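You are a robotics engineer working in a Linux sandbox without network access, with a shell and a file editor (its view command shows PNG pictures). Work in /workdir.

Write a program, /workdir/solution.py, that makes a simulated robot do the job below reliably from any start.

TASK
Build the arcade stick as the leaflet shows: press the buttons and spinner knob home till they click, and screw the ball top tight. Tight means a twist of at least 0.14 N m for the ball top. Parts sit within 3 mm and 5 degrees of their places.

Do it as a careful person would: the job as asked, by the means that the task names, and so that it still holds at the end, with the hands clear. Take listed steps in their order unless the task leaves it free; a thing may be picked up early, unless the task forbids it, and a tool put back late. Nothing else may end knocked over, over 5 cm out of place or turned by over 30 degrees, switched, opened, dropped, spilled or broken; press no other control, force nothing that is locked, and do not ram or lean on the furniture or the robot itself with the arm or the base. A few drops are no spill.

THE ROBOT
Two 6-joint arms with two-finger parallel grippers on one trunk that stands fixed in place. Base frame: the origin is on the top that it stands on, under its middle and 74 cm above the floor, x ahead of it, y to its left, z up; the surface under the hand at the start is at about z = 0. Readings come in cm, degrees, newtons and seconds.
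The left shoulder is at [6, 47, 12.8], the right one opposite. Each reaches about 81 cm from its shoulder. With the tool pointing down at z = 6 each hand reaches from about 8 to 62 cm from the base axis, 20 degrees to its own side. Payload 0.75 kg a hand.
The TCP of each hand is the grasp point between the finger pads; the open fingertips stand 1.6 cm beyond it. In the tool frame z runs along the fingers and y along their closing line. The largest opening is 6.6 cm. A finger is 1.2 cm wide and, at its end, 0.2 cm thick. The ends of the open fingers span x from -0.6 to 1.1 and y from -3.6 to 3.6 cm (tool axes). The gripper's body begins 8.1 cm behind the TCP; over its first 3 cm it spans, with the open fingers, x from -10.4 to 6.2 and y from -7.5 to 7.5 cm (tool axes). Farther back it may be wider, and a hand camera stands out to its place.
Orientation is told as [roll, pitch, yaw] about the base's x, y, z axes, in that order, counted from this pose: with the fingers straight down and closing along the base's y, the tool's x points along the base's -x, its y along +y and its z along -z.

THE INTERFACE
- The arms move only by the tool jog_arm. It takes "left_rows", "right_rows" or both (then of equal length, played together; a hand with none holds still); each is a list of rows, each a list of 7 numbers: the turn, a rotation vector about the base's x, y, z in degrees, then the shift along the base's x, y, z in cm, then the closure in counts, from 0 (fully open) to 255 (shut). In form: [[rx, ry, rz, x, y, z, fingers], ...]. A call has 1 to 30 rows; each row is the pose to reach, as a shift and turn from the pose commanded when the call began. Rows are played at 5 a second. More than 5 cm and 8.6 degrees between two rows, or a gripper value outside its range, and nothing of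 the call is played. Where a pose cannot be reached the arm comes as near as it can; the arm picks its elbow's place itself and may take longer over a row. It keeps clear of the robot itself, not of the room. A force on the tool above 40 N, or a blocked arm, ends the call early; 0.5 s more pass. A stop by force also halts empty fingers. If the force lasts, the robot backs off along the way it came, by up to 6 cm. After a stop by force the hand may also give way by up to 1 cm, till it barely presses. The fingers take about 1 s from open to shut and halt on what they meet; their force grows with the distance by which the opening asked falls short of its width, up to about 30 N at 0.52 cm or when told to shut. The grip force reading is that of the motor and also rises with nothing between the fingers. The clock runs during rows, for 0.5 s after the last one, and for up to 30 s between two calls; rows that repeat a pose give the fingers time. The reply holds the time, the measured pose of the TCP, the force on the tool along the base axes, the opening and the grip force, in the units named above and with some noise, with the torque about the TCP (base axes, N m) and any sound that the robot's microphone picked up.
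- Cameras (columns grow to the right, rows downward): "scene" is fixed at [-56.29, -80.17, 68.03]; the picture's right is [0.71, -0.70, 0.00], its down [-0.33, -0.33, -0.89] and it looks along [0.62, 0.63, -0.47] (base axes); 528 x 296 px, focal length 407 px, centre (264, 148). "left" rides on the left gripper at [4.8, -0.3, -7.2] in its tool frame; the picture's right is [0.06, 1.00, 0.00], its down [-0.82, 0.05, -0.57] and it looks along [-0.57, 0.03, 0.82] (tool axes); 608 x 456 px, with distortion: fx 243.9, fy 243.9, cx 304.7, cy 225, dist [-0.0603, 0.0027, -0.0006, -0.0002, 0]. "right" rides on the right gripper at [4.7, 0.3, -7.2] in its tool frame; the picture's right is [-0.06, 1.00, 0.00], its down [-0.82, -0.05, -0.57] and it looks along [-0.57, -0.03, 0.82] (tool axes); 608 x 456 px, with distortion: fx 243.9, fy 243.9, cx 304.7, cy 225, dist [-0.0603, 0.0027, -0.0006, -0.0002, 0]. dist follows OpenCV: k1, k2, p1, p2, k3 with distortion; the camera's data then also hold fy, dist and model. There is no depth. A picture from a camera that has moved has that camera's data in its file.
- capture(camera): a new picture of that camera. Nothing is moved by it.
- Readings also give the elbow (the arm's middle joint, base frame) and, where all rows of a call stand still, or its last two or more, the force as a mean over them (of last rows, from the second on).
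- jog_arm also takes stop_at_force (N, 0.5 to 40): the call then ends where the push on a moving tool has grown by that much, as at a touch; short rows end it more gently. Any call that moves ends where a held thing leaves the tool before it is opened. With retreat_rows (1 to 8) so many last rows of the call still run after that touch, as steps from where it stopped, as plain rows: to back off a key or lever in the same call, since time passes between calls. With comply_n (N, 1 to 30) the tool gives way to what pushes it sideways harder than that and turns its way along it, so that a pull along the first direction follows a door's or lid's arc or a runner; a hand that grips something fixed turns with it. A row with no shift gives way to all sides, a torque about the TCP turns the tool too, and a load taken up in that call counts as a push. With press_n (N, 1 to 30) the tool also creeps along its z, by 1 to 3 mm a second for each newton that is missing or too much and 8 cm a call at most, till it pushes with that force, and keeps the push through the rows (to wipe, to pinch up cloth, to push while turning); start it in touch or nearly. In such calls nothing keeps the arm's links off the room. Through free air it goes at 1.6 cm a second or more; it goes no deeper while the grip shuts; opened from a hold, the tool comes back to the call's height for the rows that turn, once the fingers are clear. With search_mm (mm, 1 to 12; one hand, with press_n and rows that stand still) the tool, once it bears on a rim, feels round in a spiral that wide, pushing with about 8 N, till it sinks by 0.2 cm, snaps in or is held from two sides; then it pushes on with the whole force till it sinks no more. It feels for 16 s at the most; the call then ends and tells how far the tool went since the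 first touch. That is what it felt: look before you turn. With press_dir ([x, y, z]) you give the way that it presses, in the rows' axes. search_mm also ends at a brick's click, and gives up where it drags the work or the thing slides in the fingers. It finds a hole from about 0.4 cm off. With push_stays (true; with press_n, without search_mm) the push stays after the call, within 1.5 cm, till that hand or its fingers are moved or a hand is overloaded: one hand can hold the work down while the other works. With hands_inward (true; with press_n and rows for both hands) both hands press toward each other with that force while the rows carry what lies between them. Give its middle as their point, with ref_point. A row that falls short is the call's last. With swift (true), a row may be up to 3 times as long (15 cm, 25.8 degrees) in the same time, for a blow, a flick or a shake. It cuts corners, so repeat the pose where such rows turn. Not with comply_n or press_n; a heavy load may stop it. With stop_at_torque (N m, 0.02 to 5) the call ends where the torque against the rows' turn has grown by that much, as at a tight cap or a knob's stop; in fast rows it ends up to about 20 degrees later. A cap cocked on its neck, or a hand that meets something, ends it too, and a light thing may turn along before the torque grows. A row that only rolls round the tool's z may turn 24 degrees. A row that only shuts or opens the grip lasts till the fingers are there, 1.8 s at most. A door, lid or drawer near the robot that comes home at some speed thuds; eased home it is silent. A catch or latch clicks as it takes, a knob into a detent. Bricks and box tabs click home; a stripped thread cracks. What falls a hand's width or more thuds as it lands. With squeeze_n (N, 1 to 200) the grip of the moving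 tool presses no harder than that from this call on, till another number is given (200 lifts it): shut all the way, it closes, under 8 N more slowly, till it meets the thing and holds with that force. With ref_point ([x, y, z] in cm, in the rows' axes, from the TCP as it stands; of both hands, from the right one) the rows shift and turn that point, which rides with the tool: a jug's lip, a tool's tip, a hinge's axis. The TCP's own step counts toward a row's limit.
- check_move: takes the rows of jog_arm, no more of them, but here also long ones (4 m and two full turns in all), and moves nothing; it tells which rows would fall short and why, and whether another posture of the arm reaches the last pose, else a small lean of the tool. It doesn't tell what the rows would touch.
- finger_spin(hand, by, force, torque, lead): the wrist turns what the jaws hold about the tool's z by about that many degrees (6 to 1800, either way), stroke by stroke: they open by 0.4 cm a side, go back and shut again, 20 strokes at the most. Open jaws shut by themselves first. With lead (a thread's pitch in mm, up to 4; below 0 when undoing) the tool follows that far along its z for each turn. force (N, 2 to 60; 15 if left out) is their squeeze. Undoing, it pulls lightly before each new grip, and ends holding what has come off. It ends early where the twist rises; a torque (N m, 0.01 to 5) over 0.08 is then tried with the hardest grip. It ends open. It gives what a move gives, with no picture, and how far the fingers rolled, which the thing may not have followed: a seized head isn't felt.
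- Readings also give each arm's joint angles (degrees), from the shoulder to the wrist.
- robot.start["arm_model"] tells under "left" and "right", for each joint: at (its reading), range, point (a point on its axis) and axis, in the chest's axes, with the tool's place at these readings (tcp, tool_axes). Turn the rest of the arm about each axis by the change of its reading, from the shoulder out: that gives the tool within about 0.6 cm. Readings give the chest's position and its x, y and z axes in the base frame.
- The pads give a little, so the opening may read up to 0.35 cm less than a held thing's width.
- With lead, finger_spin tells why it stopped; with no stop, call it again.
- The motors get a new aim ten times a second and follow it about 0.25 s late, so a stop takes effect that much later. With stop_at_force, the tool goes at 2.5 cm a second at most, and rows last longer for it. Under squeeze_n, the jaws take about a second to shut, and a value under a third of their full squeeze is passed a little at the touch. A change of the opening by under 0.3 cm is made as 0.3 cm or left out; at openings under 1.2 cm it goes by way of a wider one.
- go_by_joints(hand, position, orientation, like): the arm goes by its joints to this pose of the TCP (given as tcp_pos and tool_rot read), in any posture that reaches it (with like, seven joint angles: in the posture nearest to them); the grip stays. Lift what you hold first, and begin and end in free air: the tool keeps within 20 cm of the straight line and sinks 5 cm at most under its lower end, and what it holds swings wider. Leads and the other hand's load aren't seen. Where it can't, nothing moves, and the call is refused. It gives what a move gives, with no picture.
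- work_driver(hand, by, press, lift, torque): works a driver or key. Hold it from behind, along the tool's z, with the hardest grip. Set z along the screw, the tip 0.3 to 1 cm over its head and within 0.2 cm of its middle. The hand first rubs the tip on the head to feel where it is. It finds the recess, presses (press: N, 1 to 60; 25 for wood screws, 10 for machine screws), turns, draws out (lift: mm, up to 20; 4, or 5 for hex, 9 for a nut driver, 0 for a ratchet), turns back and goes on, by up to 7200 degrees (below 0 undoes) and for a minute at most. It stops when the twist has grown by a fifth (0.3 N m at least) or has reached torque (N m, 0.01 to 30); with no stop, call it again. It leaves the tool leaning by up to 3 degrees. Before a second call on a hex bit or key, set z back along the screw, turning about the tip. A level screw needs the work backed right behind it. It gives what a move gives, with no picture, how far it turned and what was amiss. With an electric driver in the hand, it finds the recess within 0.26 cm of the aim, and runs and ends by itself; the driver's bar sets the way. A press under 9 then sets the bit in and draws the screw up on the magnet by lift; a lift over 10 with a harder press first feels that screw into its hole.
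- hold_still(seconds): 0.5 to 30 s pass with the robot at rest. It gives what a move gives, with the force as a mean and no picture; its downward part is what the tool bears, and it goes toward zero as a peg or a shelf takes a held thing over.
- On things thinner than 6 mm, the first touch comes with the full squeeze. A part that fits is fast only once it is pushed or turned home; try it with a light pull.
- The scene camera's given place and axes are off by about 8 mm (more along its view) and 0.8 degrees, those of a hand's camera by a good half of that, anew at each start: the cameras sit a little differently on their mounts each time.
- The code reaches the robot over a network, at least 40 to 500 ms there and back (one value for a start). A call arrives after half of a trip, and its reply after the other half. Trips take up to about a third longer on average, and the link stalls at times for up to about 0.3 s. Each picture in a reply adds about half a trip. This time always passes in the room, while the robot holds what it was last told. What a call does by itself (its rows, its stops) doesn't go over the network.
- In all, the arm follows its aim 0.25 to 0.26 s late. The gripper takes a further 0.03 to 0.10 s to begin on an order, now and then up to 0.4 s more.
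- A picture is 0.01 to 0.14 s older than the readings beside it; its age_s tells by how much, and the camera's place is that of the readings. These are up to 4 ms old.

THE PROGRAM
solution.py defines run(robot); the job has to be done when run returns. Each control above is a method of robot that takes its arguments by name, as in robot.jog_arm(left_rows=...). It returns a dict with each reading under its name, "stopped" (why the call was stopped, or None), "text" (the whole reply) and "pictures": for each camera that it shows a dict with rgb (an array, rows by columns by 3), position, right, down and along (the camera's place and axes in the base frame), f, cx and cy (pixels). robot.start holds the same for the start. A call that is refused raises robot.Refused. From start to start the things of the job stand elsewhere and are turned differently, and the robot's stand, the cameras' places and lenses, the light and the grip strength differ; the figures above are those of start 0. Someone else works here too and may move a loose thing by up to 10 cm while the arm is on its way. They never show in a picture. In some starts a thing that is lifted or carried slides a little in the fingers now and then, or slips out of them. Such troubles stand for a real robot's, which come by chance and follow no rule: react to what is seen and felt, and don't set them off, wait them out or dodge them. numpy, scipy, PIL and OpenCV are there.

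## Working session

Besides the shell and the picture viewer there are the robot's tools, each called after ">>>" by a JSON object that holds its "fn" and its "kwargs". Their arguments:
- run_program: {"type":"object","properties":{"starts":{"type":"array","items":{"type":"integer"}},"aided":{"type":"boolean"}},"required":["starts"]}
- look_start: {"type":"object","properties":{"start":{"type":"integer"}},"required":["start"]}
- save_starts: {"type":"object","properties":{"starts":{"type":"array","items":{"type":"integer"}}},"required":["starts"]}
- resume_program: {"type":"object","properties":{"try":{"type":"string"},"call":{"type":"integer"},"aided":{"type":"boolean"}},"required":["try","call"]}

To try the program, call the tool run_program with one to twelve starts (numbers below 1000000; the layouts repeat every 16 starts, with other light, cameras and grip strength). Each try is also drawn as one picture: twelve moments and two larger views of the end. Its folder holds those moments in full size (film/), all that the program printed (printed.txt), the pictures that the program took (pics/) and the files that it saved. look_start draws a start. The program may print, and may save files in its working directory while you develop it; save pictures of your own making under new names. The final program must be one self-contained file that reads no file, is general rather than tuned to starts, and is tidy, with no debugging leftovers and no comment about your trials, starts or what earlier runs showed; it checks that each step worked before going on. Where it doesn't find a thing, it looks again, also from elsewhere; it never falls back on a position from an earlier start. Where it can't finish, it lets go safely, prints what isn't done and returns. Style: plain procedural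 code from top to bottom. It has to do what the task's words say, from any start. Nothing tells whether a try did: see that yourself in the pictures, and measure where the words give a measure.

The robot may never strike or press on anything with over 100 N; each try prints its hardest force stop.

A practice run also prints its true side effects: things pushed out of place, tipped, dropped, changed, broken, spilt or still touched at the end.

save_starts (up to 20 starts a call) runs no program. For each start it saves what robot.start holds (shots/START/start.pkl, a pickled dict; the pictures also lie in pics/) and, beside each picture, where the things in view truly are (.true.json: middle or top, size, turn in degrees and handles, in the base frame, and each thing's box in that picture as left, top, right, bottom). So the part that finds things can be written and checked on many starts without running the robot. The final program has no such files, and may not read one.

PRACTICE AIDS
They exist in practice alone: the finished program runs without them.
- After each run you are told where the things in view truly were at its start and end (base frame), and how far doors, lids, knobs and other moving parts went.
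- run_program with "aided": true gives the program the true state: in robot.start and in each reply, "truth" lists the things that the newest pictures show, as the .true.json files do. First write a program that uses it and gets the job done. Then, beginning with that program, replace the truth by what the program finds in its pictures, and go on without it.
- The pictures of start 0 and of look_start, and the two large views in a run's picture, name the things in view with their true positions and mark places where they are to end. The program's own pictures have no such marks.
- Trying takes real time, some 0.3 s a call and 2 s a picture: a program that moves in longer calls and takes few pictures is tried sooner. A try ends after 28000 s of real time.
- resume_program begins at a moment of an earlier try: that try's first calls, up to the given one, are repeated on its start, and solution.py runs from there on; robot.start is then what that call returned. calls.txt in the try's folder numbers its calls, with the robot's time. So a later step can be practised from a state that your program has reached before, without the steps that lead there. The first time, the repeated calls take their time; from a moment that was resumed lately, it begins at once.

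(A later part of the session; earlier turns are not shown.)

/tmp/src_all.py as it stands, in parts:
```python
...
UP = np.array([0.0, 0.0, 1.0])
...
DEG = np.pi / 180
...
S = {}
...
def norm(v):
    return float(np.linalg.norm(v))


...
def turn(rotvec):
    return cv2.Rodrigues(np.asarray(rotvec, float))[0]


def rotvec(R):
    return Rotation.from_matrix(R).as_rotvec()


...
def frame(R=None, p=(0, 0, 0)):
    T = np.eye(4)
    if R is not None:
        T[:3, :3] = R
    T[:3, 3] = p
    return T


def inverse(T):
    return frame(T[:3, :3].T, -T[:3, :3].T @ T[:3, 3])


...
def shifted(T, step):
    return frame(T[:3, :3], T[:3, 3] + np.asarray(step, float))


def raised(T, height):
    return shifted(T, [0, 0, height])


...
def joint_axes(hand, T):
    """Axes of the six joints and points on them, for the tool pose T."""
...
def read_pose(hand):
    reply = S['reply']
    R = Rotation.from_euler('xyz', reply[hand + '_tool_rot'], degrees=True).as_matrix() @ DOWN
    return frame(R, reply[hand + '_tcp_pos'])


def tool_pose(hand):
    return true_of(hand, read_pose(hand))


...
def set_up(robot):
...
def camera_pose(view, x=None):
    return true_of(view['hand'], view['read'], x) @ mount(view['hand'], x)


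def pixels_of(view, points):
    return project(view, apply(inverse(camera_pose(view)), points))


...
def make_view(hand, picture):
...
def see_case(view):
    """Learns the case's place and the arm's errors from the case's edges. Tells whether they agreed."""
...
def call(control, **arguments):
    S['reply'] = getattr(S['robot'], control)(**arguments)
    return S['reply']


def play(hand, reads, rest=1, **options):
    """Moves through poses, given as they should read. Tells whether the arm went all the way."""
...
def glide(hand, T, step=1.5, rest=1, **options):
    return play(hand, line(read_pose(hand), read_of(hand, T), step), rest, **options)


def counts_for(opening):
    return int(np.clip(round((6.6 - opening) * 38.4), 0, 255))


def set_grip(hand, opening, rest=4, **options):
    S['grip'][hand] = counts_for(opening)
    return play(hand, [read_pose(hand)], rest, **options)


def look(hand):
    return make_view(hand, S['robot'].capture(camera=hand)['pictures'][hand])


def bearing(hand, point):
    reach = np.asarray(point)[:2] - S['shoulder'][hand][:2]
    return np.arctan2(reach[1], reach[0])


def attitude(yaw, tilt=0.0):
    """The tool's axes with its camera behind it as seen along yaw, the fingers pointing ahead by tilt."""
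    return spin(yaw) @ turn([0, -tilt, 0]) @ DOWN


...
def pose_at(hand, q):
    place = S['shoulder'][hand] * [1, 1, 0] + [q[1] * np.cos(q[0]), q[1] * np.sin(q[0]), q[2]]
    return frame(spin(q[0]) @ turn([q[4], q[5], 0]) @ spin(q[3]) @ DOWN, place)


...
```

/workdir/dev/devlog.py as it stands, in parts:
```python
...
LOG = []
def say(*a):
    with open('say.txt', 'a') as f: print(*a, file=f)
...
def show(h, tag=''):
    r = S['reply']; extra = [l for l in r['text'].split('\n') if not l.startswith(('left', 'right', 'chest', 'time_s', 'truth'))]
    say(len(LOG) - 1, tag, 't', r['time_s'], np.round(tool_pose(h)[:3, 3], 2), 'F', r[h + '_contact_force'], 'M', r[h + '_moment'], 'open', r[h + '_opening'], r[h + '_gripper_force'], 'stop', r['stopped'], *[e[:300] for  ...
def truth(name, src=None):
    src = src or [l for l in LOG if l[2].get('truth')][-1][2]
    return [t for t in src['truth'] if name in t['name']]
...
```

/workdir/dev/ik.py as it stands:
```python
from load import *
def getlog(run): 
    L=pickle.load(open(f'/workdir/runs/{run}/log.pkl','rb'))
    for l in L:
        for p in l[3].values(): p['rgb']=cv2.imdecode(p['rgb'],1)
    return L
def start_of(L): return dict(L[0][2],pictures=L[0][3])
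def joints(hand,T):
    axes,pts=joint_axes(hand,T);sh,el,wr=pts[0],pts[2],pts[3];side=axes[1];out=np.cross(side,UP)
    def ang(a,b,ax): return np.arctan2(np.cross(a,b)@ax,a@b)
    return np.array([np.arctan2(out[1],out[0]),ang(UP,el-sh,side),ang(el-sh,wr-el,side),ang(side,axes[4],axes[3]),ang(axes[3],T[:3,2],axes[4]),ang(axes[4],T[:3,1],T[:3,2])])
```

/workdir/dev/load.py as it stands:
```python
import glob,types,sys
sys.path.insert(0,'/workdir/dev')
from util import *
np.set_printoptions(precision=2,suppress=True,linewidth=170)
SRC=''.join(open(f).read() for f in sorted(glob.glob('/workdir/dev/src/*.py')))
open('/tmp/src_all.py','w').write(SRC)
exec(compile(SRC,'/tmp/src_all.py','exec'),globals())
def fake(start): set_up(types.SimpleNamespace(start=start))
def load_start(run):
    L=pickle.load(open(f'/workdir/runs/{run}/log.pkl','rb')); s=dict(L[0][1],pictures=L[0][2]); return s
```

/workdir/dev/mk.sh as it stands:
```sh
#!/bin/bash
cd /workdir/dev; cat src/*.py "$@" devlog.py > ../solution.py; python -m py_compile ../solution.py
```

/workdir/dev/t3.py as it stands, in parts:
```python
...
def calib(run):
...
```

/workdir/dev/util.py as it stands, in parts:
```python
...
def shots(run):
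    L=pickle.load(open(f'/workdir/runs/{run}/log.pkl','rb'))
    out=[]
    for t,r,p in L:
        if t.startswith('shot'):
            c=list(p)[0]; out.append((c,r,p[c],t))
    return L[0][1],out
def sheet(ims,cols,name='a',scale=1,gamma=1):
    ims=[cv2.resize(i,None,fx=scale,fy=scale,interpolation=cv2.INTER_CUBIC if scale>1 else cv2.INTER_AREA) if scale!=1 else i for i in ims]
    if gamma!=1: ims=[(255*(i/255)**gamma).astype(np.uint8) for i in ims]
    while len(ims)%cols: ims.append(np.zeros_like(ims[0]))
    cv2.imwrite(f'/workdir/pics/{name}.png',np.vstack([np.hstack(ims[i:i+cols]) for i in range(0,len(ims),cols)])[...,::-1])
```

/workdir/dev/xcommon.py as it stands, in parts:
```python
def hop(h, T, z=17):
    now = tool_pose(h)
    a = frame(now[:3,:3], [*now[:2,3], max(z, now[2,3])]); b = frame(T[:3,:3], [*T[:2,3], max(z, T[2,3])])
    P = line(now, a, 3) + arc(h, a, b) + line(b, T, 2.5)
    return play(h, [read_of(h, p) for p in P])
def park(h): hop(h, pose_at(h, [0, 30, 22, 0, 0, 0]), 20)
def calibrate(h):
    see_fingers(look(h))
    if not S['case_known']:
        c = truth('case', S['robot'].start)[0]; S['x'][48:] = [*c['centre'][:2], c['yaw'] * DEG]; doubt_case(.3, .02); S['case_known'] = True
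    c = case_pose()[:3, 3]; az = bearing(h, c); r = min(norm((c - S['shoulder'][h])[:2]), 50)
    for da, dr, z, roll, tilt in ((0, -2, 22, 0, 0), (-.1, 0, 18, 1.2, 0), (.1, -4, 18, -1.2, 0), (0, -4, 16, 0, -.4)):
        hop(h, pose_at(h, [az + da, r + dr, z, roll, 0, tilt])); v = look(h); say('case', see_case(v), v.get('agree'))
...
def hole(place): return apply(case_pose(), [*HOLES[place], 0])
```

```bash
cd /workdir/dev; cat > x5.py <<'E'
def nudged(hand, T, dq):
    axes, points = joint_axes(hand, T)
    for axis, point, error in zip(axes[::-1], points[::-1], dq[::-1]):
        R = turn(axis * error); T = frame(R, point - R @ point) @ T
    return T
def run(robot):
    set_up(robot); park('left'); h = 'right'
    hop(h, pose_at(h, [0.1, 45, 12, 0, 0, 0])); base = read_pose(h); cmd = [base]
    def go(dqs):
        P = [nudged(h, base, np.array(d) * DEG) for d in dqs]; now = cmd[0]
        call('jog_arm', right_rows=[[*map(float, rotvec(T[:3, :3] @ now[:3, :3].T) / DEG), *map(float, T[:3, 3] - now[:3, 3]), 0] for T in P]); cmd[0] = P[-1]
        LOG[-1][1]['dq'] = np.array(dqs[-1])
    one = np.ones(6)
    for k in range(2): go([one * 0])
    for v in list(np.arange(1, 11) * .25) + list(2.5 - np.arange(1, 15) * .25): go([one * v] * 2)
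    rng = np.random.default_rng(0)
    for k in range(6):
        t = rng.normal(size=6) * .5
        go([t + a * np.array([.5, 1, .7, .6, .6, .7]) for a in np.repeat([1.6, -1.3, 1.05, -.85, .7, -.55, .42, -.3, .2, -.1, 0], 2)])
    for k in range(6):
        t = rng.normal(size=6) * .5
        go([t + a * one for a in (-1, -2.5, -2.5, -2.5, -2, -1.5, -1, -.6, -.3, 0)])
    for k in range(6):
        t = t + .1 * one; go([t])
E
./mk.sh xcommon.py x5.py; cat > an4.py <<'E'
from ik import *
for run in sys.argv[1:]:
  L=getlog(run);fake(start_of(L));h='right';q0=None;print(run)
  for n,(name,kw,r,p,_) in enumerate(L):
    if 'dq' not in kw: continue
    S['reply']=r;q=joints(h,read_pose(h))/DEG
    if q0 is None: q0=q
    print(n,len(kw['right_rows']),'c',kw['dq'][:2],'c-q',kw['dq']-(q-q0),'F',r['right_contact_force'])
E
```

```text
(no output)
```

>>> {"fn": "run_program", "kwargs": {"starts": [0,5]}}

```text
start 0: the program ran to its end; ended at 87 s after 46 calls; force stops 0; side effects: none; picture: runs/007_start0/film.png
truly, at the start (base frame, cm): arcade stick case middle [29.8, 2.0, 4.6], turned -90.0 degrees; shaft sleeve middle [27.0, 23.0, 1.3], turned 143.0 degrees; dust washer middle [36.9, 33.2, 2.1], turned -113.0 degrees; large arcade button middle [35.9, -19.2, 1.2], turned -164.0 degrees; large arcade button middle [12.8, -3.4, 1.2], turned 25.0 degrees; large arcade button middle [52.4, -26.3, 1.2], turned 15.0 degrees; large arcade button middle [25.9, -18.9, 1.2], turned 171.0 degrees; large arcade button middle [4.1, -30.6, 1.2], turned -28.0 degrees; large arcade button middle [43.6, 7.7, 1.2], turned 101.0 degrees; large arcade button middle [23.1, -32.0, 1.2], turned 27.0 degrees; large arcade button middle [38.1, -33.2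, 1.2], turned 86.0 degrees; small arcade button middle [10.9, 29.5, 1.2], turned -159.0 degrees; small arcade button middle [26.7, 35.3, 1.2], turned -54.0 degrees; small arcade button middle [47.1, 31.3, 1.2], turned -7.0 degrees; small arcade button middle [12.0, 11.3, 1.2], turned -17.0 degrees; spinner knob middle [51.2, 43.3, 0.9], turned 29.0 degrees
truly, at the end (base frame, cm): arcade stick case middle [29.8, 2.0, 4.6], turned -90.0 degrees; shaft sleeve middle [27.0, 23.0, 1.3], turned 143.0 degrees; dust washer middle [36.9, 33.2, 2.1], turned -113.0 degrees; large arcade button middle [35.9, -19.2, 1.2], turned -164.0 degrees; large arcade button middle [12.8, -3.4, 1.2], turned 25.0 degrees; large arcade button middle [52.4, -26.3, 1.2], turned 15.0 degrees; large arcade button middle [25.9, -18.9, 1.2], turned 171.0 degrees; large arcade button middle [4.1, -30.6, 1.2], turned -28.0 degrees; large arcade button middle [43.6, 7.7, 1.2], turned 101.0 degrees; large arcade button middle [23.1, -32.0, 1.2], turned 27.0 degrees; large arcade button middle [38.1, -33.2, 1.2], turned 86.0 degrees; small arcade button middle [10.9, 29.5, 1.2], turned -159.0 degrees; small arcade button middle [26.7, 35.3, 1.2], turned -54.0 degrees; small arcade button middle [47.1, 31.3, 1.2], turned -7.0 degrees; small arcade button middle [12.0, 11.3, 1.2], turned -17.0 degrees; spinner knob middle [51.2, 43.3, 0.9], turned 29.0 degrees

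start 5: the program ran to its end; ended at 87 s after 46 calls; force stops 0; side effects: none; picture: runs/007_start5/film.png
truly, at the start (base frame, cm): arcade stick case middle [34.8, 2.0, 4.6], turned -90.0 degrees; shaft sleeve middle [34.9, 30.8, 1.3], turned 157.0 degrees; dust washer middle [42.8, 32.0, 2.1], turned -90.0 degrees; large arcade button middle [34.4, -23.1, 1.2], turned 123.0 degrees; large arcade button middle [43.8, -43.7, 1.2], turned 21.0 degrees; large arcade button middle [51.0, -26.0, 1.2], turned 134.0 degrees; large arcade button middle [34.2, -32.6, 1.2], turned 160.0 degrees; large arcade button middle [19.5, -15.0, 1.2], turned -71.0 degrees; large arcade button middle [14.7, -32.2, 1.2], turned 129.0 degrees; large arcade button middle [23.8, -33.5, 1.2], turned -139.0 degrees; large arcade button middle [53.2, -17.7, 1.2], turned 89.0 degrees; small arcade button middle [12.8, 23.2, 1.2], turned 27.0 degrees; small arcade button middle [20.7, 26.8, 1.2], turned 172.0 degrees; small arcade button middle [16.5, 2.1, 1.2], turned -172.0 degrees; small arcade button middle [35.9, 24.1, 1.2], turned 16.0 degrees; spinner knob middle [28.6, 38.4, 0.9], turned -61.0 degrees
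truly, at the end (base frame, cm): arcade stick case middle [34.8, 2.0, 4.6], turned -90.0 degrees; shaft sleeve middle [34.9, 30.8, 1.3], turned 157.0 degrees; dust washer middle [42.8, 32.0, 2.1], turned -90.0 degrees; large arcade button middle [34.4, -23.1, 1.2], turned 123.0 degrees; large arcade button middle [43.8, -43.7, 1.2], turned 21.0 degrees; large arcade button middle [51.0, -26.0, 1.2], turned 134.0 degrees; large arcade button middle [34.2, -32.6, 1.2], turned 160.0 degrees; large arcade button middle [19.5, -15.0, 1.2], turned -71.0 degrees; large arcade button middle [14.7, -32.2, 1.2], turned 129.0 degrees; large arcade button middle [23.8, -33.5, 1.2], turned -139.0 degrees; large arcade button middle [53.2, -17.7, 1.2], turned 89.0 degrees; small arcade button middle [12.8, 23.2, 1.2], turned 27.0 degrees; small arcade button middle [20.7, 26.8, 1.2], turned 172.0 degrees; small arcade button middle [16.5, 2.1, 1.2], turned -172.0 degrees; small arcade button middle [35.9, 24.1, 1.2], turned 16.0 degrees; spinner knob middle [28.6, 38.4, 0.9], turned -61.0 degrees
```

```bash
cd /workdir/dev; python an4.py 007_start0 007_start5
```

```text
007_start0
3 1 c [0. 0.] c-q [0. 0. 0. 0. 0. 0.] F [0.4, -0.1, 0.9]
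4 1 c [0. 0.] c-q [-0.    0.01 -0.07 -0.    0.06 -0.  ] F [0.8, -0.2, 1.1]
5 2 c [0.25 0.25] c-q [ 0.2  -0.17  0.12 -0.05  0.09  0.27] F [-0.4, 0.0, 0.9]
6 2 c [0.5 0.5] c-q [ 0.2  -0.03  0.06 -0.01  0.26  0.41] F [0.3, 0.7, 0.8]
7 2 c [0.75 0.75] c-q [ 0.25  0.05 -0.09 -0.07  0.49  0.53] F [0.3, -0.3, 0.9]
8 2 c [1. 1.] c-q [ 0.11 -0.09  0.16  0.06  0.25  0.4 ] F [0.2, -0.3, 0.5]
9 2 c [1.25 1.25] c-q [ 0.29  0.09 -0.18 -0.11  0.26  0.66] F [-1.1, 0.1, -0.1]
10 2 c [1.5 1.5] c-q [ 0.17  0.03  0.   -0.11  0.21  0.38] F [-1.3, -0.7, 0.9]
11 2 c [1.75 1.75] c-q [ 0.25  0.06  0.12 -0.2   0.33  0.42] F [0.5, 0.0, 1.8]
12 2 c [2. 2.] c-q [0.18 0.03 0.18 0.1  0.16 0.33] F [0.9, -0.5, 1.3]
13 2 c [2.25 2.25] c-q [ 0.25  0.09 -0.01  0.02  0.34  0.56] F [-0.5, -0.6, 1.3]
14 2 c [2.5 2.5] c-q [0.03 0.09 0.   0.2  0.31 0.45] F [0.8, 0.3, 0.1]
15 2 c [2.25 2.25] c-q [-0.2  -0.28 -0.28 -0.06 -0.09  0.21] F [-0.5, 0.0, 0.7]
16 2 c [2. 2.] c-q [-0.18 -0.51 -0.26 -0.16 -0.35  0.2 ] F [-0.3, 0.2, -0.2]
17 2 c [1.75 1.75] c-q [-0.22 -0.76 -0.49 -0.19 -0.23  0.03] F [0.1, 0.4, -0.5]
18 2 c [1.5 1.5] c-q [-0.26 -1.07 -0.61 -0.2   0.04 -0.03] F [0.9, 0.3, -1.0]
19 2 c [1.25 1.25] c-q [-0.27 -1.26 -0.88 -0.22 -0.06 -0.18] F [-0.1, 0.8, -1.1]
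20 2 c [1. 1.] c-q [-0.17 -1.2  -0.98 -0.22  0.11 -0.13] F [1.5, 0.6, -1.0]
21 2 c [0.75 0.75] c-q [-0.15 -1.42 -0.51 -0.23 -0.19 -0.16] F [0.2, -0.4, -2.1]
22 2 c [0.5 0.5] c-q [-0.15 -1.15 -0.75 -0.14  0.21 -0.21] F [2.4, 0.9, -0.8]
23 2 c [0.25 0.25] c-q [-0.23 -1.39 -0.93 -0.26  0.07  0.18] F [0.6, -0.8, -2.2]
24 2 c [0. 0.] c-q [-0.18 -1.43 -0.85 -0.29 -0.03  0.18] F [-0.6, -0.1, -2.1]
25 2 c [-0.25 -0.25] c-q [-0.11 -1.32 -0.79 -0.44  0.05  0.24] F [1.6, 1.1, -1.4]
26 2 c [-0.5 -0.5] c-q [-0.21 -1.42 -0.95 -0.18 -0.03  0.02] F [-0.1, 0.9, -1.7]
27 2 c [-0.75 -0.75] c-q [-0.14 -1.39 -0.79 -0.34 -0.18 -0.03] F [0.0, -0.3, -1.2]
28 2 c [-1. -1.] c-q [-0.16 -1.4  -0.7  -0.2  -0.09 -0.04] F [1.4, 0.0, -1.7]
29 22 c [ 0.06 -0.07] c-q [ 0.06 -0.91 -0.27 -0.25  0.06  0.35] F [1.6, 0.5, -0.6]
30 22 c [0.65 0.47] c-q [-0.01 -0.8  -0.41 -0.11  0.12  0.24] F [-0.4, 0.0, -0.8]
31 22 c [-1.16 -0.11] c-q [-0.01 -0.74 -0.34 -0.26 -0.13  0.07] F [0.8, 0.3, 0.8]
32 22 c [0.21 0.52] c-q [ 0.02 -0.86 -0.44 -0.14  0.13  0.19] F [-0.1, 0.2, -1.6]
33 22 c [0.45 0.05] c-q [ 0.04 -0.73 -0.19 -0.25 -0.23  0.25] F [-0.7, -0.4, -0.8]
34 22 c [-0.5 -0.1] c-q [ 0.04 -0.89 -0.39 -0.14  0.    0.11] F [-1.2, 0.6, -1.9]
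35 10 c [-0.33 -0.06] c-q [ 0.31 -0.11  0.17 -0.08  0.14  0.5 ] F [-0.6, -0.8, 1.4]
36 10 c [0.67 0.39] c-q [ 0.19 -0.04  0.07 -0.05  0.23  0.47] F [1.1, 0.4, 0.1]
37 10 c [0.9  0.66] c-q [ 0.24  0.01  0.02 -0.09  0.31  0.56] F [0.9, 0.4, 0.0]
38 10 c [-0.64  0.2 ] c-q [ 0.18  0.09 -0.04 -0.07 -0.05  0.3 ] F [0.0, 0.9, 0.7]
39 10 c [-0.22 -0.58] c-q [ 0.26  0.18 -0.12 -0.05  0.39  0.4 ] F [0.7, -0.1, 1.2]
40 10 c [0.79 0.66] c-q [ 0.13  0.25 -0.16  0.03  0.51  0.52] F [0.3, 0.5, 0.5]
41 1 c [0.89 0.76] c-q [ 0.26  0.13  0.01 -0.17  0.26  0.62] F [0.3, -0.3, 0.9]
42 1 c [0.99 0.86] c-q [ 0.24  0.19 -0.18 -0.07  0.3   0.61] F [0.7, 0.3, 1.5]
43 1 c [1.09 0.96] c-q [ 0.16  0.3  -0.33  0.03  0.44  0.62] F [0.6, 0.7, 1.6]
44 1 c [1.19 1.06] c-q [ 0.22 -0.03 -0.3  -0.08  0.23  0.43] F [-1.7, 0.4, 0.4]
45 1 c [1.29 1.16] c-q [ 0.22  0.11 -0.3   0.01  0.3   0.23] F [1.1, -0.7, 0.9]
46 1 c [1.39 1.26] c-q [ 0.28  0.06 -0.17  0.1   0.32  0.29] F [0.3, -0.9, 0.7]
007_start5
3 1 c [0. 0.] c-q [0. 0. 0. 0. 0. 0.] F [0.0, -0.5, 1.8]
4 1 c [0. 0.] c-q [ 0.   -0.01 -0.03 -0.    0.03  0.  ] F [0.2, -1.0, 0.8]
5 2 c [0.25 0.25] c-q [-0.17 -0.2   0.05 -0.06  0.2   0.2 ] F [-1.0, 0.0, 0.1]
6 2 c [0.5 0.5] c-q [-0.17 -0.25  0.07  0.09  0.19  0.21] F [-1.3, 0.5, 0.0]
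7 2 c [0.75 0.75] c-q [-0.05 -0.23  0.22 -0.08 -0.03  0.32] F [0.4, -0.3, 1.9]
8 2 c [1. 1.] c-q [-0.28 -0.03  0.16  0.15  0.29  0.1 ] F [0.6, 0.1, 0.8]
9 2 c [1.25 1.25] c-q [-0.01 -0.07  0.06 -0.02  0.08  0.44] F [-2.5, -0.3, 0.7]
10 2 c [1.5 1.5] c-q [-0.21 -0.3   0.14  0.15  0.01 -0.15] F [-0.3, 0.5, 1.1]
11 2 c [1.75 1.75] c-q [-0.03 -0.11  0.11 -0.03  0.21  0.12] F [0.7, -0.6, 0.7]
12 2 c [2. 2.] c-q [-0.22 -0.14  0.19  0.17  0.22  0.04] F [-0.4, -0.7, 0.8]
13 2 c [2.25 2.25] c-q [-0.01 -0.11  0.2  -0.02  0.26  0.22] F [-0.2, -0.4, -0.2]
14 2 c [2.5 2.5] c-q [-0.1  -0.14  0.29  0.25  0.06  0.11] F [-0.4, -0.2, 0.4]
15 2 c [2.25 2.25] c-q [-0.25 -0.38 -0.01 -0.18 -0.05  0.  ] F [-0.6, 0.1, 1.3]
16 2 c [2. 2.] c-q [-0.39 -0.64 -0.17 -0.1  -0.3  -0.1 ] F [-1.2, -0.4, 0.3]
17 2 c [1.75 1.75] c-q [-0.38 -1.01 -0.04 -0.3  -0.43 -0.09] F [-2.3, 0.0, -0.6]
18 2 c [1.5 1.5] c-q [-0.26 -1.15 -0.23 -0.5  -0.26  0.03] F [-0.2, -0.2, -1.4]
19 2 c [1.25 1.25] c-q [-0.45 -1.46 -0.08 -0.   -0.17 -0.2 ] F [0.7, 0.4, -0.7]
20 2 c [1. 1.] c-q [-0.46 -1.56 -0.3  -0.13 -0.11 -0.33] F [1.5, 0.4, -1.4]
21 2 c [0.75 0.75] c-q [-0.43 -1.81 -0.08 -0.24 -0.34 -0.33] F [-0.4, -0.3, -1.9]
22 2 c [0.5 0.5] c-q [-0.4  -1.69 -0.19 -0.24 -0.21 -0.04] F [1.5, -0.5, -1.7]
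23 2 c [0.25 0.25] c-q [-0.26 -1.71 -0.18 -0.36 -0.36  0.07] F [1.5, 0.6, -1.9]
24 2 c [0. 0.] c-q [-0.29 -1.66 -0.31 -0.41 -0.13 -0.1 ] F [2.2, 0.4, -1.9]
25 2 c [-0.25 -0.25] c-q [-0.51 -1.65 -0.39  0.06 -0.1  -0.38] F [0.5, 0.6, -1.6]
26 2 c [-0.5 -0.5] c-q [-0.45 -1.8  -0.04 -0.19 -0.35 -0.32] F [-0.1, 0.5, -1.2]
27 2 c [-0.75 -0.75] c-q [-0.24 -1.56 -0.19 -0.35 -0.2  -0.13] F [3.0, 0.4, -0.8]
28 2 c [-1. -1.] c-q [-0.4  -1.55 -0.17 -0.11 -0.07 -0.01] F [2.5, 0.6, -0.9]
29 22 c [ 0.06 -0.07] c-q [-0.23 -0.98  0.13  0.06 -0.16  0.09] F [2.4, 0.0, 0.4]
30 22 c [0.65 0.47] c-q [-0.4  -1.08  0.1  -0.01 -0.01 -0.07] F [0.5, -0.2, 0.3]
31 22 c [-1.16 -0.11] c-q [-0.19 -0.78 -0.06  0.04  0.04 -0.18] F [0.7, 0.1, 0.9]
32 22 c [0.21 0.52] c-q [-0.09 -0.75 -0.07 -0.24 -0.06  0.1 ] F [-0.4, -1.3, 0.2]
33 22 c [0.45 0.05] c-q [-0.1  -1.02 -0.03 -0.15 -0.01  0.08] F [-0.1, -0.1, -0.8]
34 22 c [-0.5 -0.1] c-q [-0.18 -1.13  0.12 -0.04  0.04 -0.13] F [3.9, 1.6, 0.4]
35 10 c [-0.33 -0.06] c-q [-0.02 -0.08 -0.14 -0.08  0.51  0.48] F [-0.9, -0.2, 0.5]
36 10 c [0.67 0.39] c-q [ 0.02 -0.02  0.16 -0.06  0.33  0.2 ] F [0.6, 0.1, 0.2]
37 10 c [0.9  0.66] c-q [ 0.12 -0.24  0.2  -0.19  0.37  0.36] F [0.8, -0.4, 0.8]
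38 10 c [-0.64  0.2 ] c-q [ 0.1  -0.12  0.38  0.03  0.05  0.2 ] F [-0.9, -0.2, 0.7]
39 10 c [-0.22 -0.58] c-q [-0.19 -0.32  0.53  0.17 -0.06  0.2 ] F [-0.2, -0.3, 0.4]
40 10 c [0.79 0.66] c-q [-0.13 -0.08 -0.05  0.03  0.33 -0.05] F [-1.5, -0.9, -0.2]
41 1 c [0.89 0.76] c-q [-0.12 -0.2   0.11  0.13  0.1  -0.04] F [-0.1, 0.5, 1.0]
42 1 c [0.99 0.86] c-q [-0.06 -0.29  0.15 -0.08  0.04  0.  ] F [-2.6, -0.5, -0.2]
43 1 c [1.09 0.96] c-q [ 0.04 -0.13  0.05  0.02  0.19  0.2 ] F [0.0, -0.1, 0.5]
44 1 c [1.19 1.06] c-q [-0.13 -0.32 -0.03  0.11 -0.15  0.03] F [-2.2, -0.5, -0.9]
45 1 c [1.29 1.16] c-q [-0.06 -0.22  0.06  0.   -0.03  0.05] F [-0.9, 0.4, 0.5]
46 1 c [1.39 1.26] c-q [-0.01 -0.08 -0.4   0.1   0.28  0.2 ] F [0.9, 0.5, 0.8]
```

```bash
cd /workdir/dev; cat > x5.py <<'E'
def run(robot):
    set_up(robot); park('left'); h = 'right'
    def series(tag, rows, n, **kw):
        hop(h, pose_at(h, [0.0, 45, 16, 0, 0, 0]), 19); glide(h, pose_at(h, [0.0, 45, 13, 0, 0, 0])); out = []
        last = read_pose(h)
        for k in range(n):
            call('jog_arm', right_rows=[[*r, 0] for r in rows], **kw); now = read_pose(h)
            out.append(np.r_[(now[:3, 3] - last[:3, 3]) * 10, rotvec(now[:3, :3] @ last[:3, :3].T) / DEG]); last = now
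        say(tag); say(np.array(out).T)
    series('z 1 row', [[0, 0, 0, 0, 0, -.2]], 10)
    series('z 3 rows', [[0, 0, 0, 0, 0, -.2]] * 3, 10)
    series('z ramp', [[0, 0, 0, 0, 0, -.04 * k] for k in (1, 2, 3, 4, 5)], 10)
    series('z + tiny turn', [[0.02, 0.02, 0.02, 0, 0, -.2]] * 3, 10)
    series('z + y', [[0, 0, 0, 0, .1, -.2]] * 3, 10)
    series('z stop', [[0, 0, 0, 0, 0, -.2]], 10, stop_at_force=20)
    series('small z', [[0, 0, 0, 0, 0, -.05]] * 2, 10)
E
./mk.sh xcommon.py x5.py
```

```text
(no output)
```

>>> {"fn": "run_program", "kwargs": {"starts": [5], "aided": true}}

```text
start 5: the program ran to its end; ended at 112 s after 85 calls; force stops 0; side effects: none; picture: runs/008_start5/film.png
truly, at the start (base frame, cm): arcade stick case middle [34.8, 2.0, 4.6], turned -90.0 degrees; shaft sleeve middle [34.9, 30.8, 1.3], turned 157.0 degrees; dust washer middle [42.8, 32.0, 2.1], turned -90.0 degrees; large arcade button middle [34.4, -23.1, 1.2], turned 123.0 degrees; large arcade button middle [43.8, -43.7, 1.2], turned 21.0 degrees; large arcade button middle [51.0, -26.0, 1.2], turned 134.0 degrees; large arcade button middle [34.2, -32.6, 1.2], turned 160.0 degrees; large arcade button middle [19.5, -15.0, 1.2], turned -71.0 degrees; large arcade button middle [14.7, -32.2, 1.2], turned 129.0 degrees; large arcade button middle [23.8, -33.5, 1.2], turned -139.0 degrees; large arcade button middle [53.2, -17.7, 1.2], turned 89.0 degrees; small arcade button middle [12.8, 23.2, 1.2], turned 27.0 degrees; small arcade button middle [20.7, 26.8, 1.2], turned 172.0 degrees; small arcade button middle [16.5, 2.1, 1.2], turned -172.0 degrees; small arcade button middle [35.9, 24.1, 1.2], turned 16.0 degrees; spinner knob middle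 [28.6, 38.4, 0.9], turned -61.0 degrees
truly, at the end (base frame, cm): arcade stick case middle [34.8, 2.0, 4.6], turned -90.0 degrees; shaft sleeve middle [34.9, 30.8, 1.3], turned 157.0 degrees; dust washer middle [42.8, 32.0, 2.1], turned -90.0 degrees; large arcade button middle [34.4, -23.1, 1.2], turned 123.0 degrees; large arcade button middle [43.8, -43.7, 1.2], turned 21.0 degrees; large arcade button middle [51.0, -26.0, 1.2], turned 134.0 degrees; large arcade button middle [34.2, -32.6, 1.2], turned 160.0 degrees; large arcade button middle [19.5, -15.0, 1.2], turned -71.0 degrees; large arcade button middle [14.7, -32.2, 1.2], turned 129.0 degrees; large arcade button middle [23.8, -33.5, 1.2], turned -139.0 degrees; large arcade button middle [53.2, -17.7, 1.2], turned 89.0 degrees; small arcade button middle [12.8, 23.2, 1.2], turned 27.0 degrees; small arcade button middle [20.7, 26.8, 1.2], turned 172.0 degrees; small arcade button middle [16.5, 2.1, 1.2], turned -172.0 degrees; small arcade button middle [35.9, 24.1, 1.2], turned 16.0 degrees; spinner knob middle [28.6, 38.4, 0.9], turned -61.0 degrees
```

```bash
cd /workdir; cat runs/008_start5/say.txt
```

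```text
z 1 row
[[-0.4  0.5  0.7  0.  -0.2 -0.7 -0.2  0.5 -0.3  0.4]
 [ 0.3  0.2  0.   0.4  0.3  0.1  0.  -0.2  0.1  0. ]
 [-3.  -1.4 -2.1 -1.8 -2.1 -1.9 -2.7 -1.7 -2.4 -0.9]
 [ 0.  -0.  -0.   0.   0.   0.   0.  -0.   0.   0. ]
 [ 0.1 -0.1 -0.1  0.   0.   0.1  0.  -0.1  0.1  0. ]
 [ 0.  -0.  -0.   0.   0.   0.   0.  -0.   0.   0. ]]
z 3 rows
[[ 0.5  0.5  0.5 -0.6 -0.8  0.3  0.4 -0.3  0.6 -0.5]
 [ 0.  -0.2  0.2  0.   0.1  0.  -0.1  0.  -0.1  0.1]
 [-0.6 -1.  -0.9 -2.1 -2.2 -0.4 -1.2 -1.6 -1.  -2. ]
 [ 0.   0.   0.   0.   0.   0.   0.   0.   0.  -0.1]
 [-0.2 -0.1 -0.2  0.   0.  -0.1 -0.1  0.  -0.2 -0. ]
 [ 0.  -0.   0.   0.   0.   0.  -0.   0.   0.  -0. ]]
z ramp
[[ 0.   0.4 -0.1 -0.5  0.7 -1.1  0.9 -0.2 -0.4  0. ]
 [ 0.3 -0.2  0.2  0.2 -0.1  0.1 -0.2 -0.1  0.2 -0.3]
 [-1.9 -1.  -2.3 -2.5 -1.6 -2.4 -1.4 -2.1 -2.3 -2.2]
 [ 0.  -0.   0.   0.  -0.   0.  -0.   0.   0.  -0. ]
 [ 0.  -0.1  0.   0.  -0.1  0.1 -0.1  0.   0.1 -0.1]
 [ 0.   0.   0.   0.  -0.   0.  -0.   0.   0.  -0. ]]
z + tiny turn
[[ 0.4 -0.7  0.6 -0.4 -0.1 -0.1 -0.7  0.3  0.4  0.1]
 [ 0.2 -0.1  0.1  0.   0.3 -0.4 -0.1  0.1  0.1 -0.1]
 [-0.1 -2.2 -1.2 -2.1 -1.  -1.  -2.3 -1.3 -1.  -1.2]
 [ 0.   0.   0.   0.   0.2  0.  -0.   0.   0.   0. ]
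 [-0.1  0.  -0.1 -0.1  0.  -0.1  0.1 -0.2 -0.1 -0.1]
 [-0.   0.   0.   0.   0.1 -0.   0.  -0.1  0.   0. ]]
z + y
[[ 0.3  0.2  0.3 -0.1 -0.2 -0.2  0.2  0.2 -0.1 -0.3]
 [ 0.1  1.4  0.1  1.6  0.9  0.1  2.   0.8  0.8  1.2]
 [-0.6 -1.9 -1.7 -2.2 -3.1 -1.4 -1.9 -1.3 -1.9 -1.9]
 [ 0.   0.   0.  -0.  -0.   0.   0.  -0.1  0.   0. ]
 [-0.1  0.  -0.2  0.1  0.1  0.   0.  -0.  -0.1  0. ]
 [ 0.   0.   0.  -0.   0.   0.   0.  -0.  -0.   0. ]]
z stop
[[ 0.1  0.2  0.2 -0.5  0.5  0.4 -0.5  0.3 -0.4  0. ]
 [ 0.3  0.1  0.1 -0.1 -0.3  0.2 -0.1  0.1  0.   0.2]
 [-0.6 -1.5 -0.7 -2.  -0.7 -1.  -2.3 -2.  -2.2 -2.3]
 [ 0.   0.   0.   0.   0.   0.   0.   0.   0.   0. ]
 [-0.1 -0.1 -0.2  0.  -0.2  0.   0.   0.   0.   0. ]
 [ 0.   0.  -0.   0.   0.   0.   0.   0.   0.   0. ]]
small z
[[-0.1  0.1  0.   0.1  0.4 -0.1 -0.1 -0.2 -0.5 -0.1]
 [ 0.   0.  -0.1  0.   0.2  0.   0.  -0.1  0.   0. ]
 [-0.2 -0.2 -0.1 -0.2 -0.5 -0.3 -0.2 -1.2 -1.6 -0.2]
 [ 0.   0.   0.   0.  -0.   0.   0.   0.   0.   0. ]
 [ 0.1  0.   0.   0.  -0.2  0.1  0.   0.   0.1  0. ]
 [-0.   0.   0.   0.  -0.   0.   0.   0.  -0.   0. ]]
```

```bash
cd /workdir/dev; cat > t4.py <<'E'
from ik import *
L=getlog('006_start0')
idx=[n for n,l in enumerate(L) if l[0]=='capture'];print(idx)
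sheet([L[n][3]['right']['rgb'][40:340,150:460] for n in (20,28,30,32,37,46,52,54,57,67,105,120)],4,scale=1.4,gamma=.7)
E
python t4.py
```

```text
[2, 4, 6, 8, 10, 20, 28, 30, 32, 37, 46, 52, 54, 57, 67, 77, 85, 87, 89, 94, 103, 105, 107, 110, 120]
```

View /workdir/pics/a.png

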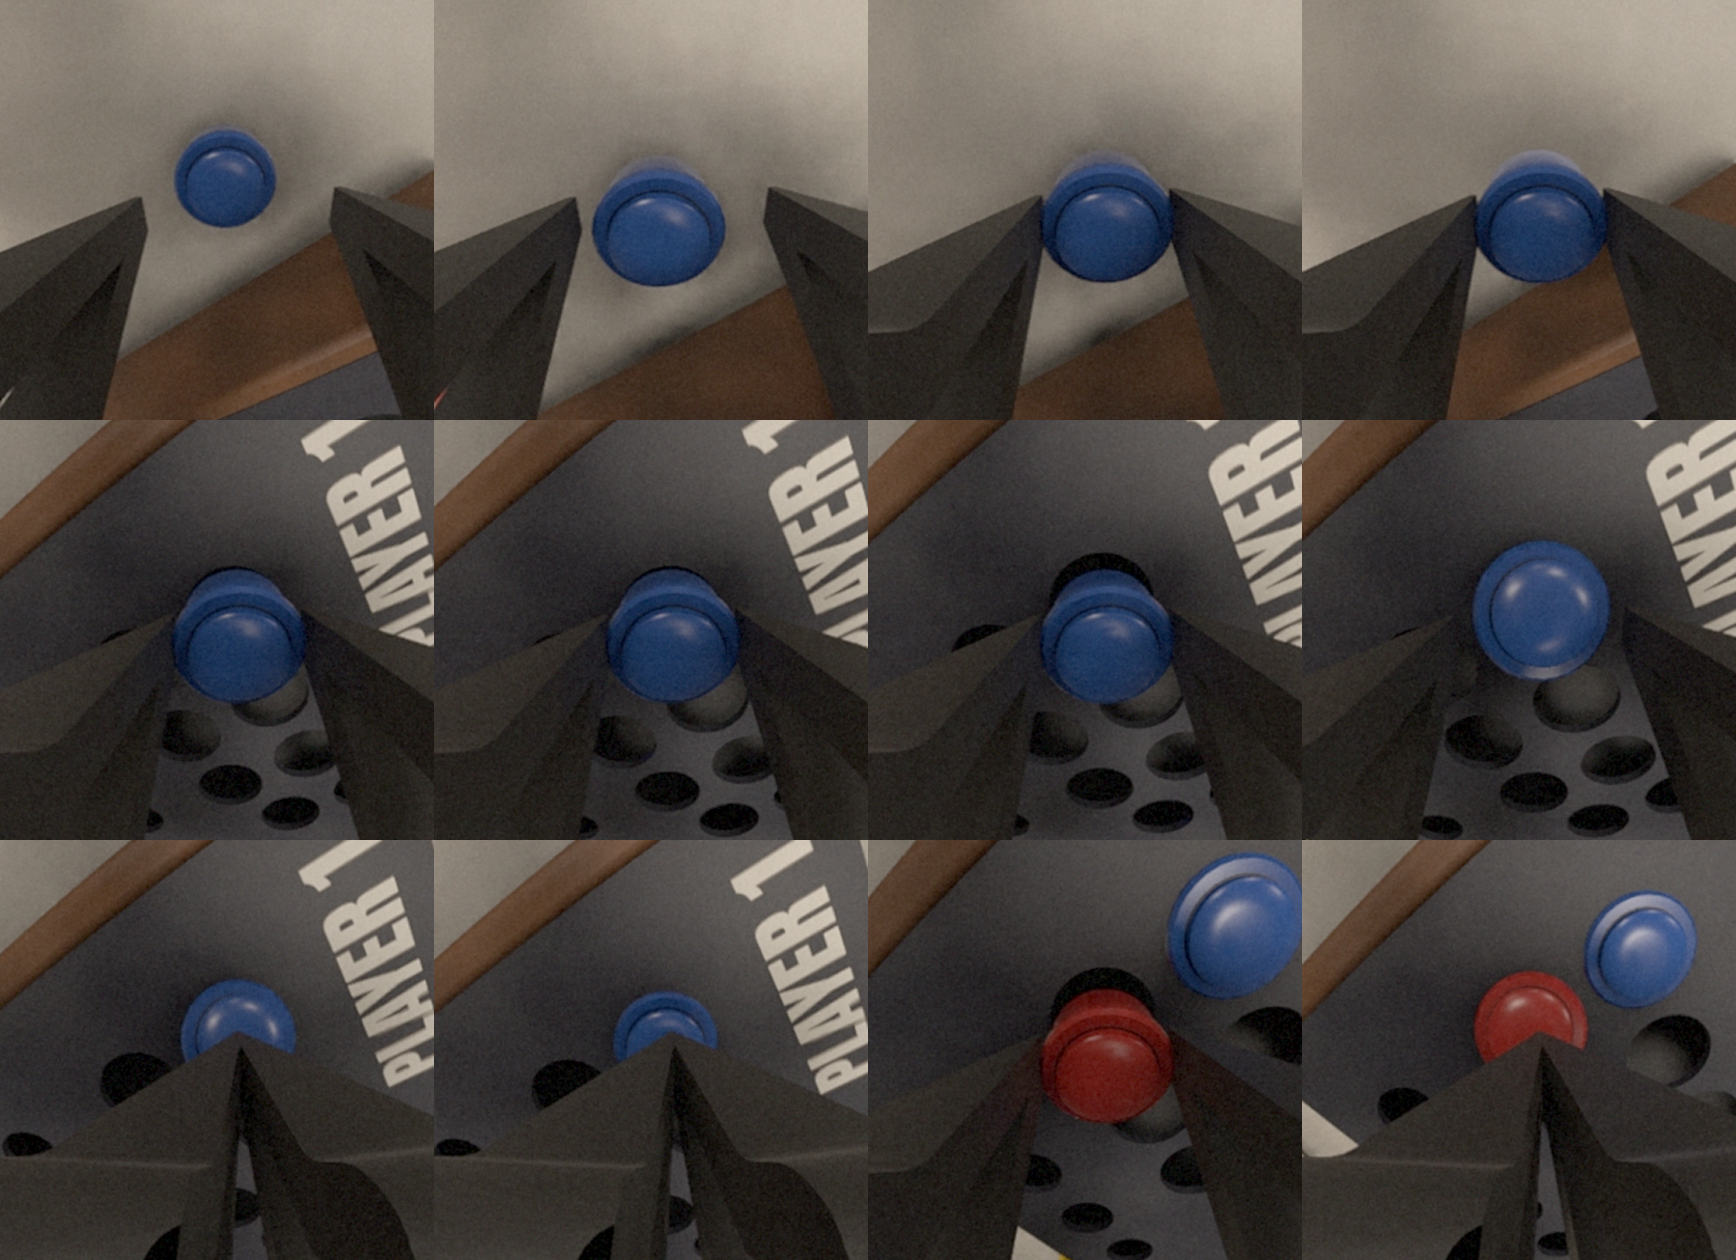

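```bash
cd /workdir/dev; cat > t5.py <<'E'
from ik import *
from t3 import side
import t3
Vs=t3.calib('004_start0');S.update(t3.S)
_,Sh=shots('005_start0');ims=[]
for n,c,w in ((28,(38.1,-33.2),2),(16,(26.7,35.3),2),(18,(26.3,28.3),2),(20,(51.2,43.3),2),(22,(36.9,33.2),2),(29,(38.1,-33.2),2),(17,(26.7,35.3),2),(19,(26.3,28.3),2),(21,(51.2,43.3),2),(23,(36.9,33.2),2)):
    h,r,p,t=Sh[n];S['reply']=r;v=make_view(h,p);T=inverse(camera_pose(v));print(n,inverse(T)[:3,3]-[*c,0])
    px=pixels_of(v,np.array([*c,1.3]));k=int(2.6*244/norm(inverse(T)[:3,3]-[*c,1.3]));x,y=px.astype(int)
    ims.append(cv2.resize(v['rgb'][max(y-k,0):y+k,x-k:x+k],(360,360),interpolation=cv2.INTER_CUBIC))
sheet(ims,5,gamma=.7)
E
python t5.py
```

```text
28 [-8.45  0.55  7.79]
16 [-6.96  7.58  8.84]
18 [-6.85  7.7   9.23]
20 [-10.19  -0.27   7.59]
22 [-7.16  7.59  9.05]
29 [-4.11 -0.13 13.56]
17 [-3.54  3.82 15.85]
19 [-3.51  3.9  16.2 ]
21 [-5.31 -0.13 14.46]
23 [-3.47  3.76 16.3 ]
```

View /workdir/pics/a.png

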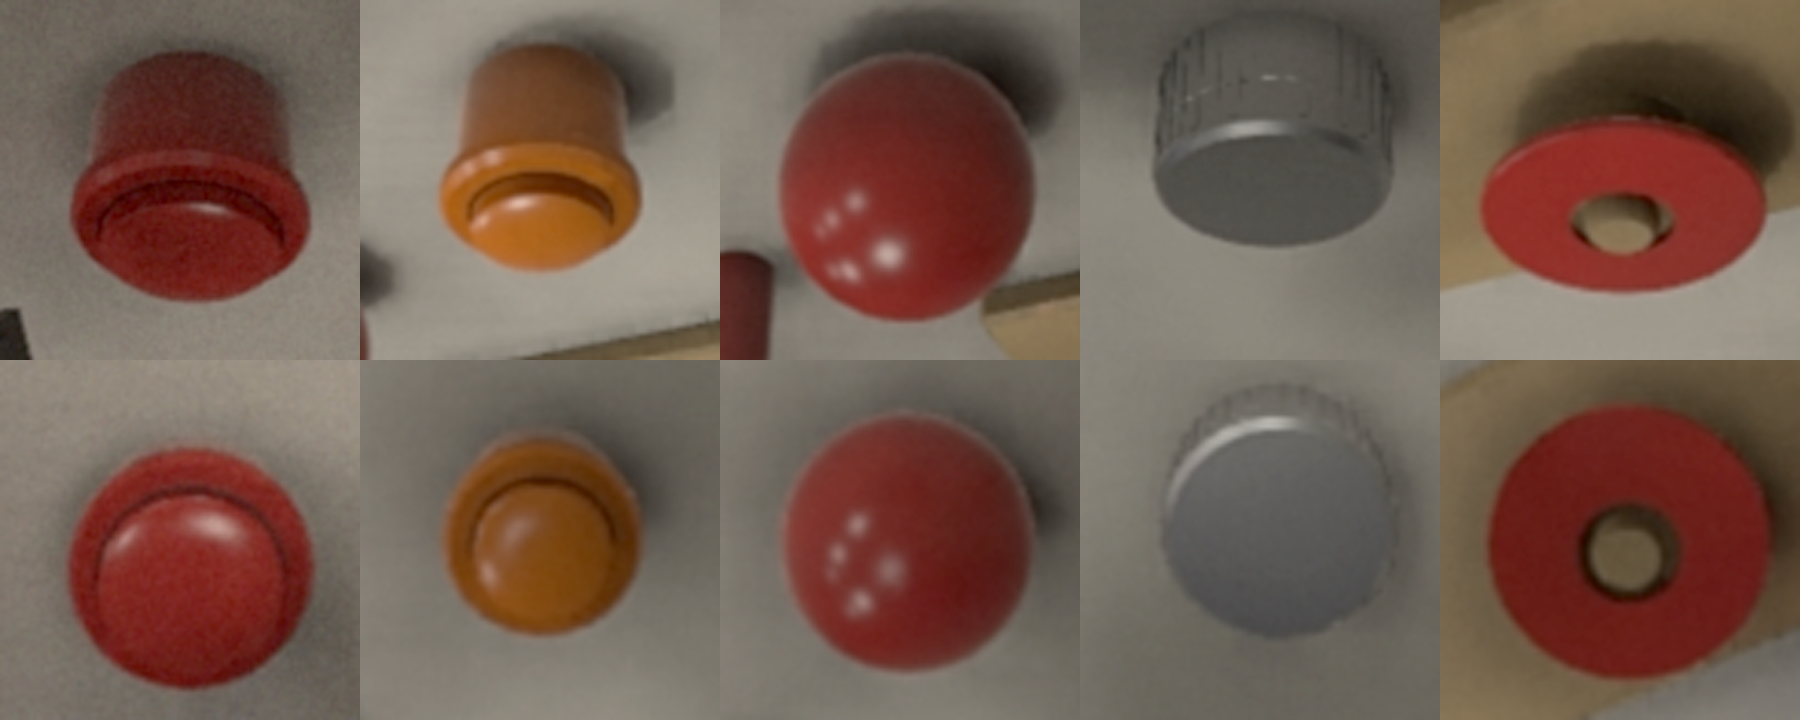

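```bash
cd /workdir/dev; cat >> xcommon.py <<'E'
def nudge(h, shift, rotation=(0, 0, 0), **kw):
    n = int(max(norm(shift) / .6, 0)) + 1
    return not call('jog_arm', **{h + '_rows': [[*map(float, np.array(rotation) * k / n / DEG), *map(float, np.array(shift) * k / n), S['grip'][h]] for k in range(1, n + 1)]}, **kw)['stopped']
def lower(h, T, heights, log=True):
    out = []
    for z in heights:
        now = tool_pose(h); e = T[:3, 3] + z * UP - now[:3, 3]; w = rotvec(T[:3, :3] @ now[:3, :3].T)
        e[2] = min(e[2], -.08)
        nudge(h, e, w if norm(w) > .7 * DEG else w * 0)
        out.append(np.round((tool_pose(h)[:3, 3] - T[:3, 3]) * 10, 1))
    if log: say('   lower', *out, np.round(rotvec(T[:3, :3] @ tool_pose(h)[:3, :3].T) / DEG, 1))
def rise(h, d):
    z = tool_pose(h)[2, 3] + d
    for k in range(4):
        e = z - tool_pose(h)[2, 3]
        if e < .5: break
        nudge(h, [0, 0, e + .5])
def near(name, p):
    c = sorted(truth(name), key=lambda t: norm(np.array(t['centre'][:2]) - p[:2]))
    return (c[0]['centre'], c[0]['tilt'], c[0]['yaw']) if c else None
def pick(h, xy, z, width, roll=0, tilt=0, squeeze=200):
    T = frame(attitude(bearing(h, xy) + roll, tilt), [*xy, z]); S['grip'][h] = counts_for(width)
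    hop(h, raised(T, 3)); look(h); lower(h, T, (1.5, .6, .2, 0)); look(h)
    set_grip(h, 0, 6, squeeze_n=squeeze); show(h, 'gripped'); rise(h, 3); look(h)
E
cat > x6.py <<'E'
def run(robot):
    set_up(robot)
    park('left'); h = 'right'; calibrate(h)
    for xy, place, mode in (((25.9, -18.9), ('near', 3), 0), ((35.9, -19.2), ('far', 3), 1), ((23.1, -32.0), ('near', 1), 2)):
        pick(h, xy, 2.9, 4.8)
        p = hole(place); T = frame(attitude(bearing(h, p)), p + [0, 0, 2.9])
        hop(h, raised(T, 2.5)); v = look(h); say(see_case(v), v.get('agree'))
        p = hole(place); T = frame(attitude(bearing(h, p)), p + [0, 0, 2.9])
        if mode == 2: T = shifted(T, [.25, .2, 0])
        lower(h, T, (1.6, 1, .6, .3, .15)); look(h); say(near('large', p), p)
        if mode == 0:
            for k in range(6):
                nudge(h, [0, 0, -.25]); show(h, 'down')
        elif mode == 1:
            play(h, [read_pose(h)], 8, press_n=4); show(h, 'press4')
        else:
            play(h, [read_pose(h)], 3, press_n=8, search_mm=4); show(h, 'search')
        look(h); say(near('large', p))
        set_grip(h, 3.9); show(h, 'open'); look(h); say(near('large', p))
        rise(h, 3); set_grip(h, 0, 6); look(h); say(near('large', p))
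        lower(h, T, (1.8, 1.0, .7)); show(h, 'above')
        for f in (5, 10, 15, 20, 28):
            play(h, [read_pose(h)], 6, press_n=f); show(h, 'press%d' % f)
        rise(h, 4); show(h, 'up'); look(h); say(near('large', p))
E
./mk.sh xcommon.py x6.py
```

```text
(no output)
```

>>> {"fn": "run_program", "kwargs": {"starts": [0], "aided": true}}

```text
start 0: the program ran to its end; ended at 199 s after 128 calls; force stops 0; side effects: none; picture: runs/009_start0/film.png
truly, at the start (base frame, cm): arcade stick case middle [29.8, 2.0, 4.6], turned -90.0 degrees; shaft sleeve middle [27.0, 23.0, 1.3], turned 143.0 degrees; dust washer middle [36.9, 33.2, 2.1], turned -113.0 degrees; large arcade button middle [35.9, -19.2, 1.2], turned -164.0 degrees; large arcade button middle [12.8, -3.4, 1.2], turned 25.0 degrees; large arcade button middle [52.4, -26.3, 1.2], turned 15.0 degrees; large arcade button middle [25.9, -18.9, 1.2], turned 171.0 degrees; large arcade button middle [4.1, -30.6, 1.2], turned -28.0 degrees; large arcade button middle [43.6, 7.7, 1.2], turned 101.0 degrees; large arcade button middle [23.1, -32.0, 1.2], turned 27.0 degrees; large arcade button middle [38.1, -33.2, 1.2], turned 86.0 degrees; small arcade button middle [10.9, 29.5, 1.2], turned -159.0 degrees; small arcade button middle [26.7, 35.3, 1.2], turned -54.0 degrees; small arcade button middle [47.1, 31.3, 1.2], turned -7.0 degrees; small arcade button middle [12.0, 11.3, 1.2], turned -17.0 degrees; spinner knob middle [51.2, 43.3, 0.9], turned 29.0 degrees
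truly, at the end (base frame, cm): arcade stick case middle [29.2, 1.5, 4.6], turned -92.0 degrees; shaft sleeve middle [27.0, 23.0, 1.3], turned 143.0 degrees; dust washer middle [36.9, 33.2, 2.1], turned -113.0 degrees; large arcade button middle [40.0, -25.8, 1.2], turned -164.0 degrees; large arcade button middle [12.8, -3.4, 1.2], turned 25.0 degrees; large arcade button middle [52.4, -26.3, 1.2], turned 15.0 degrees; large arcade button middle [26.0, -8.6, 5.1], turned 179.0 degrees; large arcade button middle [4.1, -30.6, 1.2], turned -28.0 degrees; large arcade button middle [43.6, 7.7, 1.2], turned 101.0 degrees; large arcade button middle [27.7, 0.5, 6.8], turned 52.0 degrees; large arcade button middle [38.1, -33.2, 1.2], turned 86.0 degrees; small arcade button middle [10.9, 29.5, 1.2], turned -159.0 degrees; small arcade button middle [26.7, 35.3, 1.2], turned -54.0 degrees; small arcade button middle [47.1, 31.3, 1.2], turned -7.0 degrees; small arcade button middle [12.0, 11.3, 1.2], turned -17.0 degrees; spinner knob middle [51.2, 43.3, 0.9], turned 29.0 degrees
```

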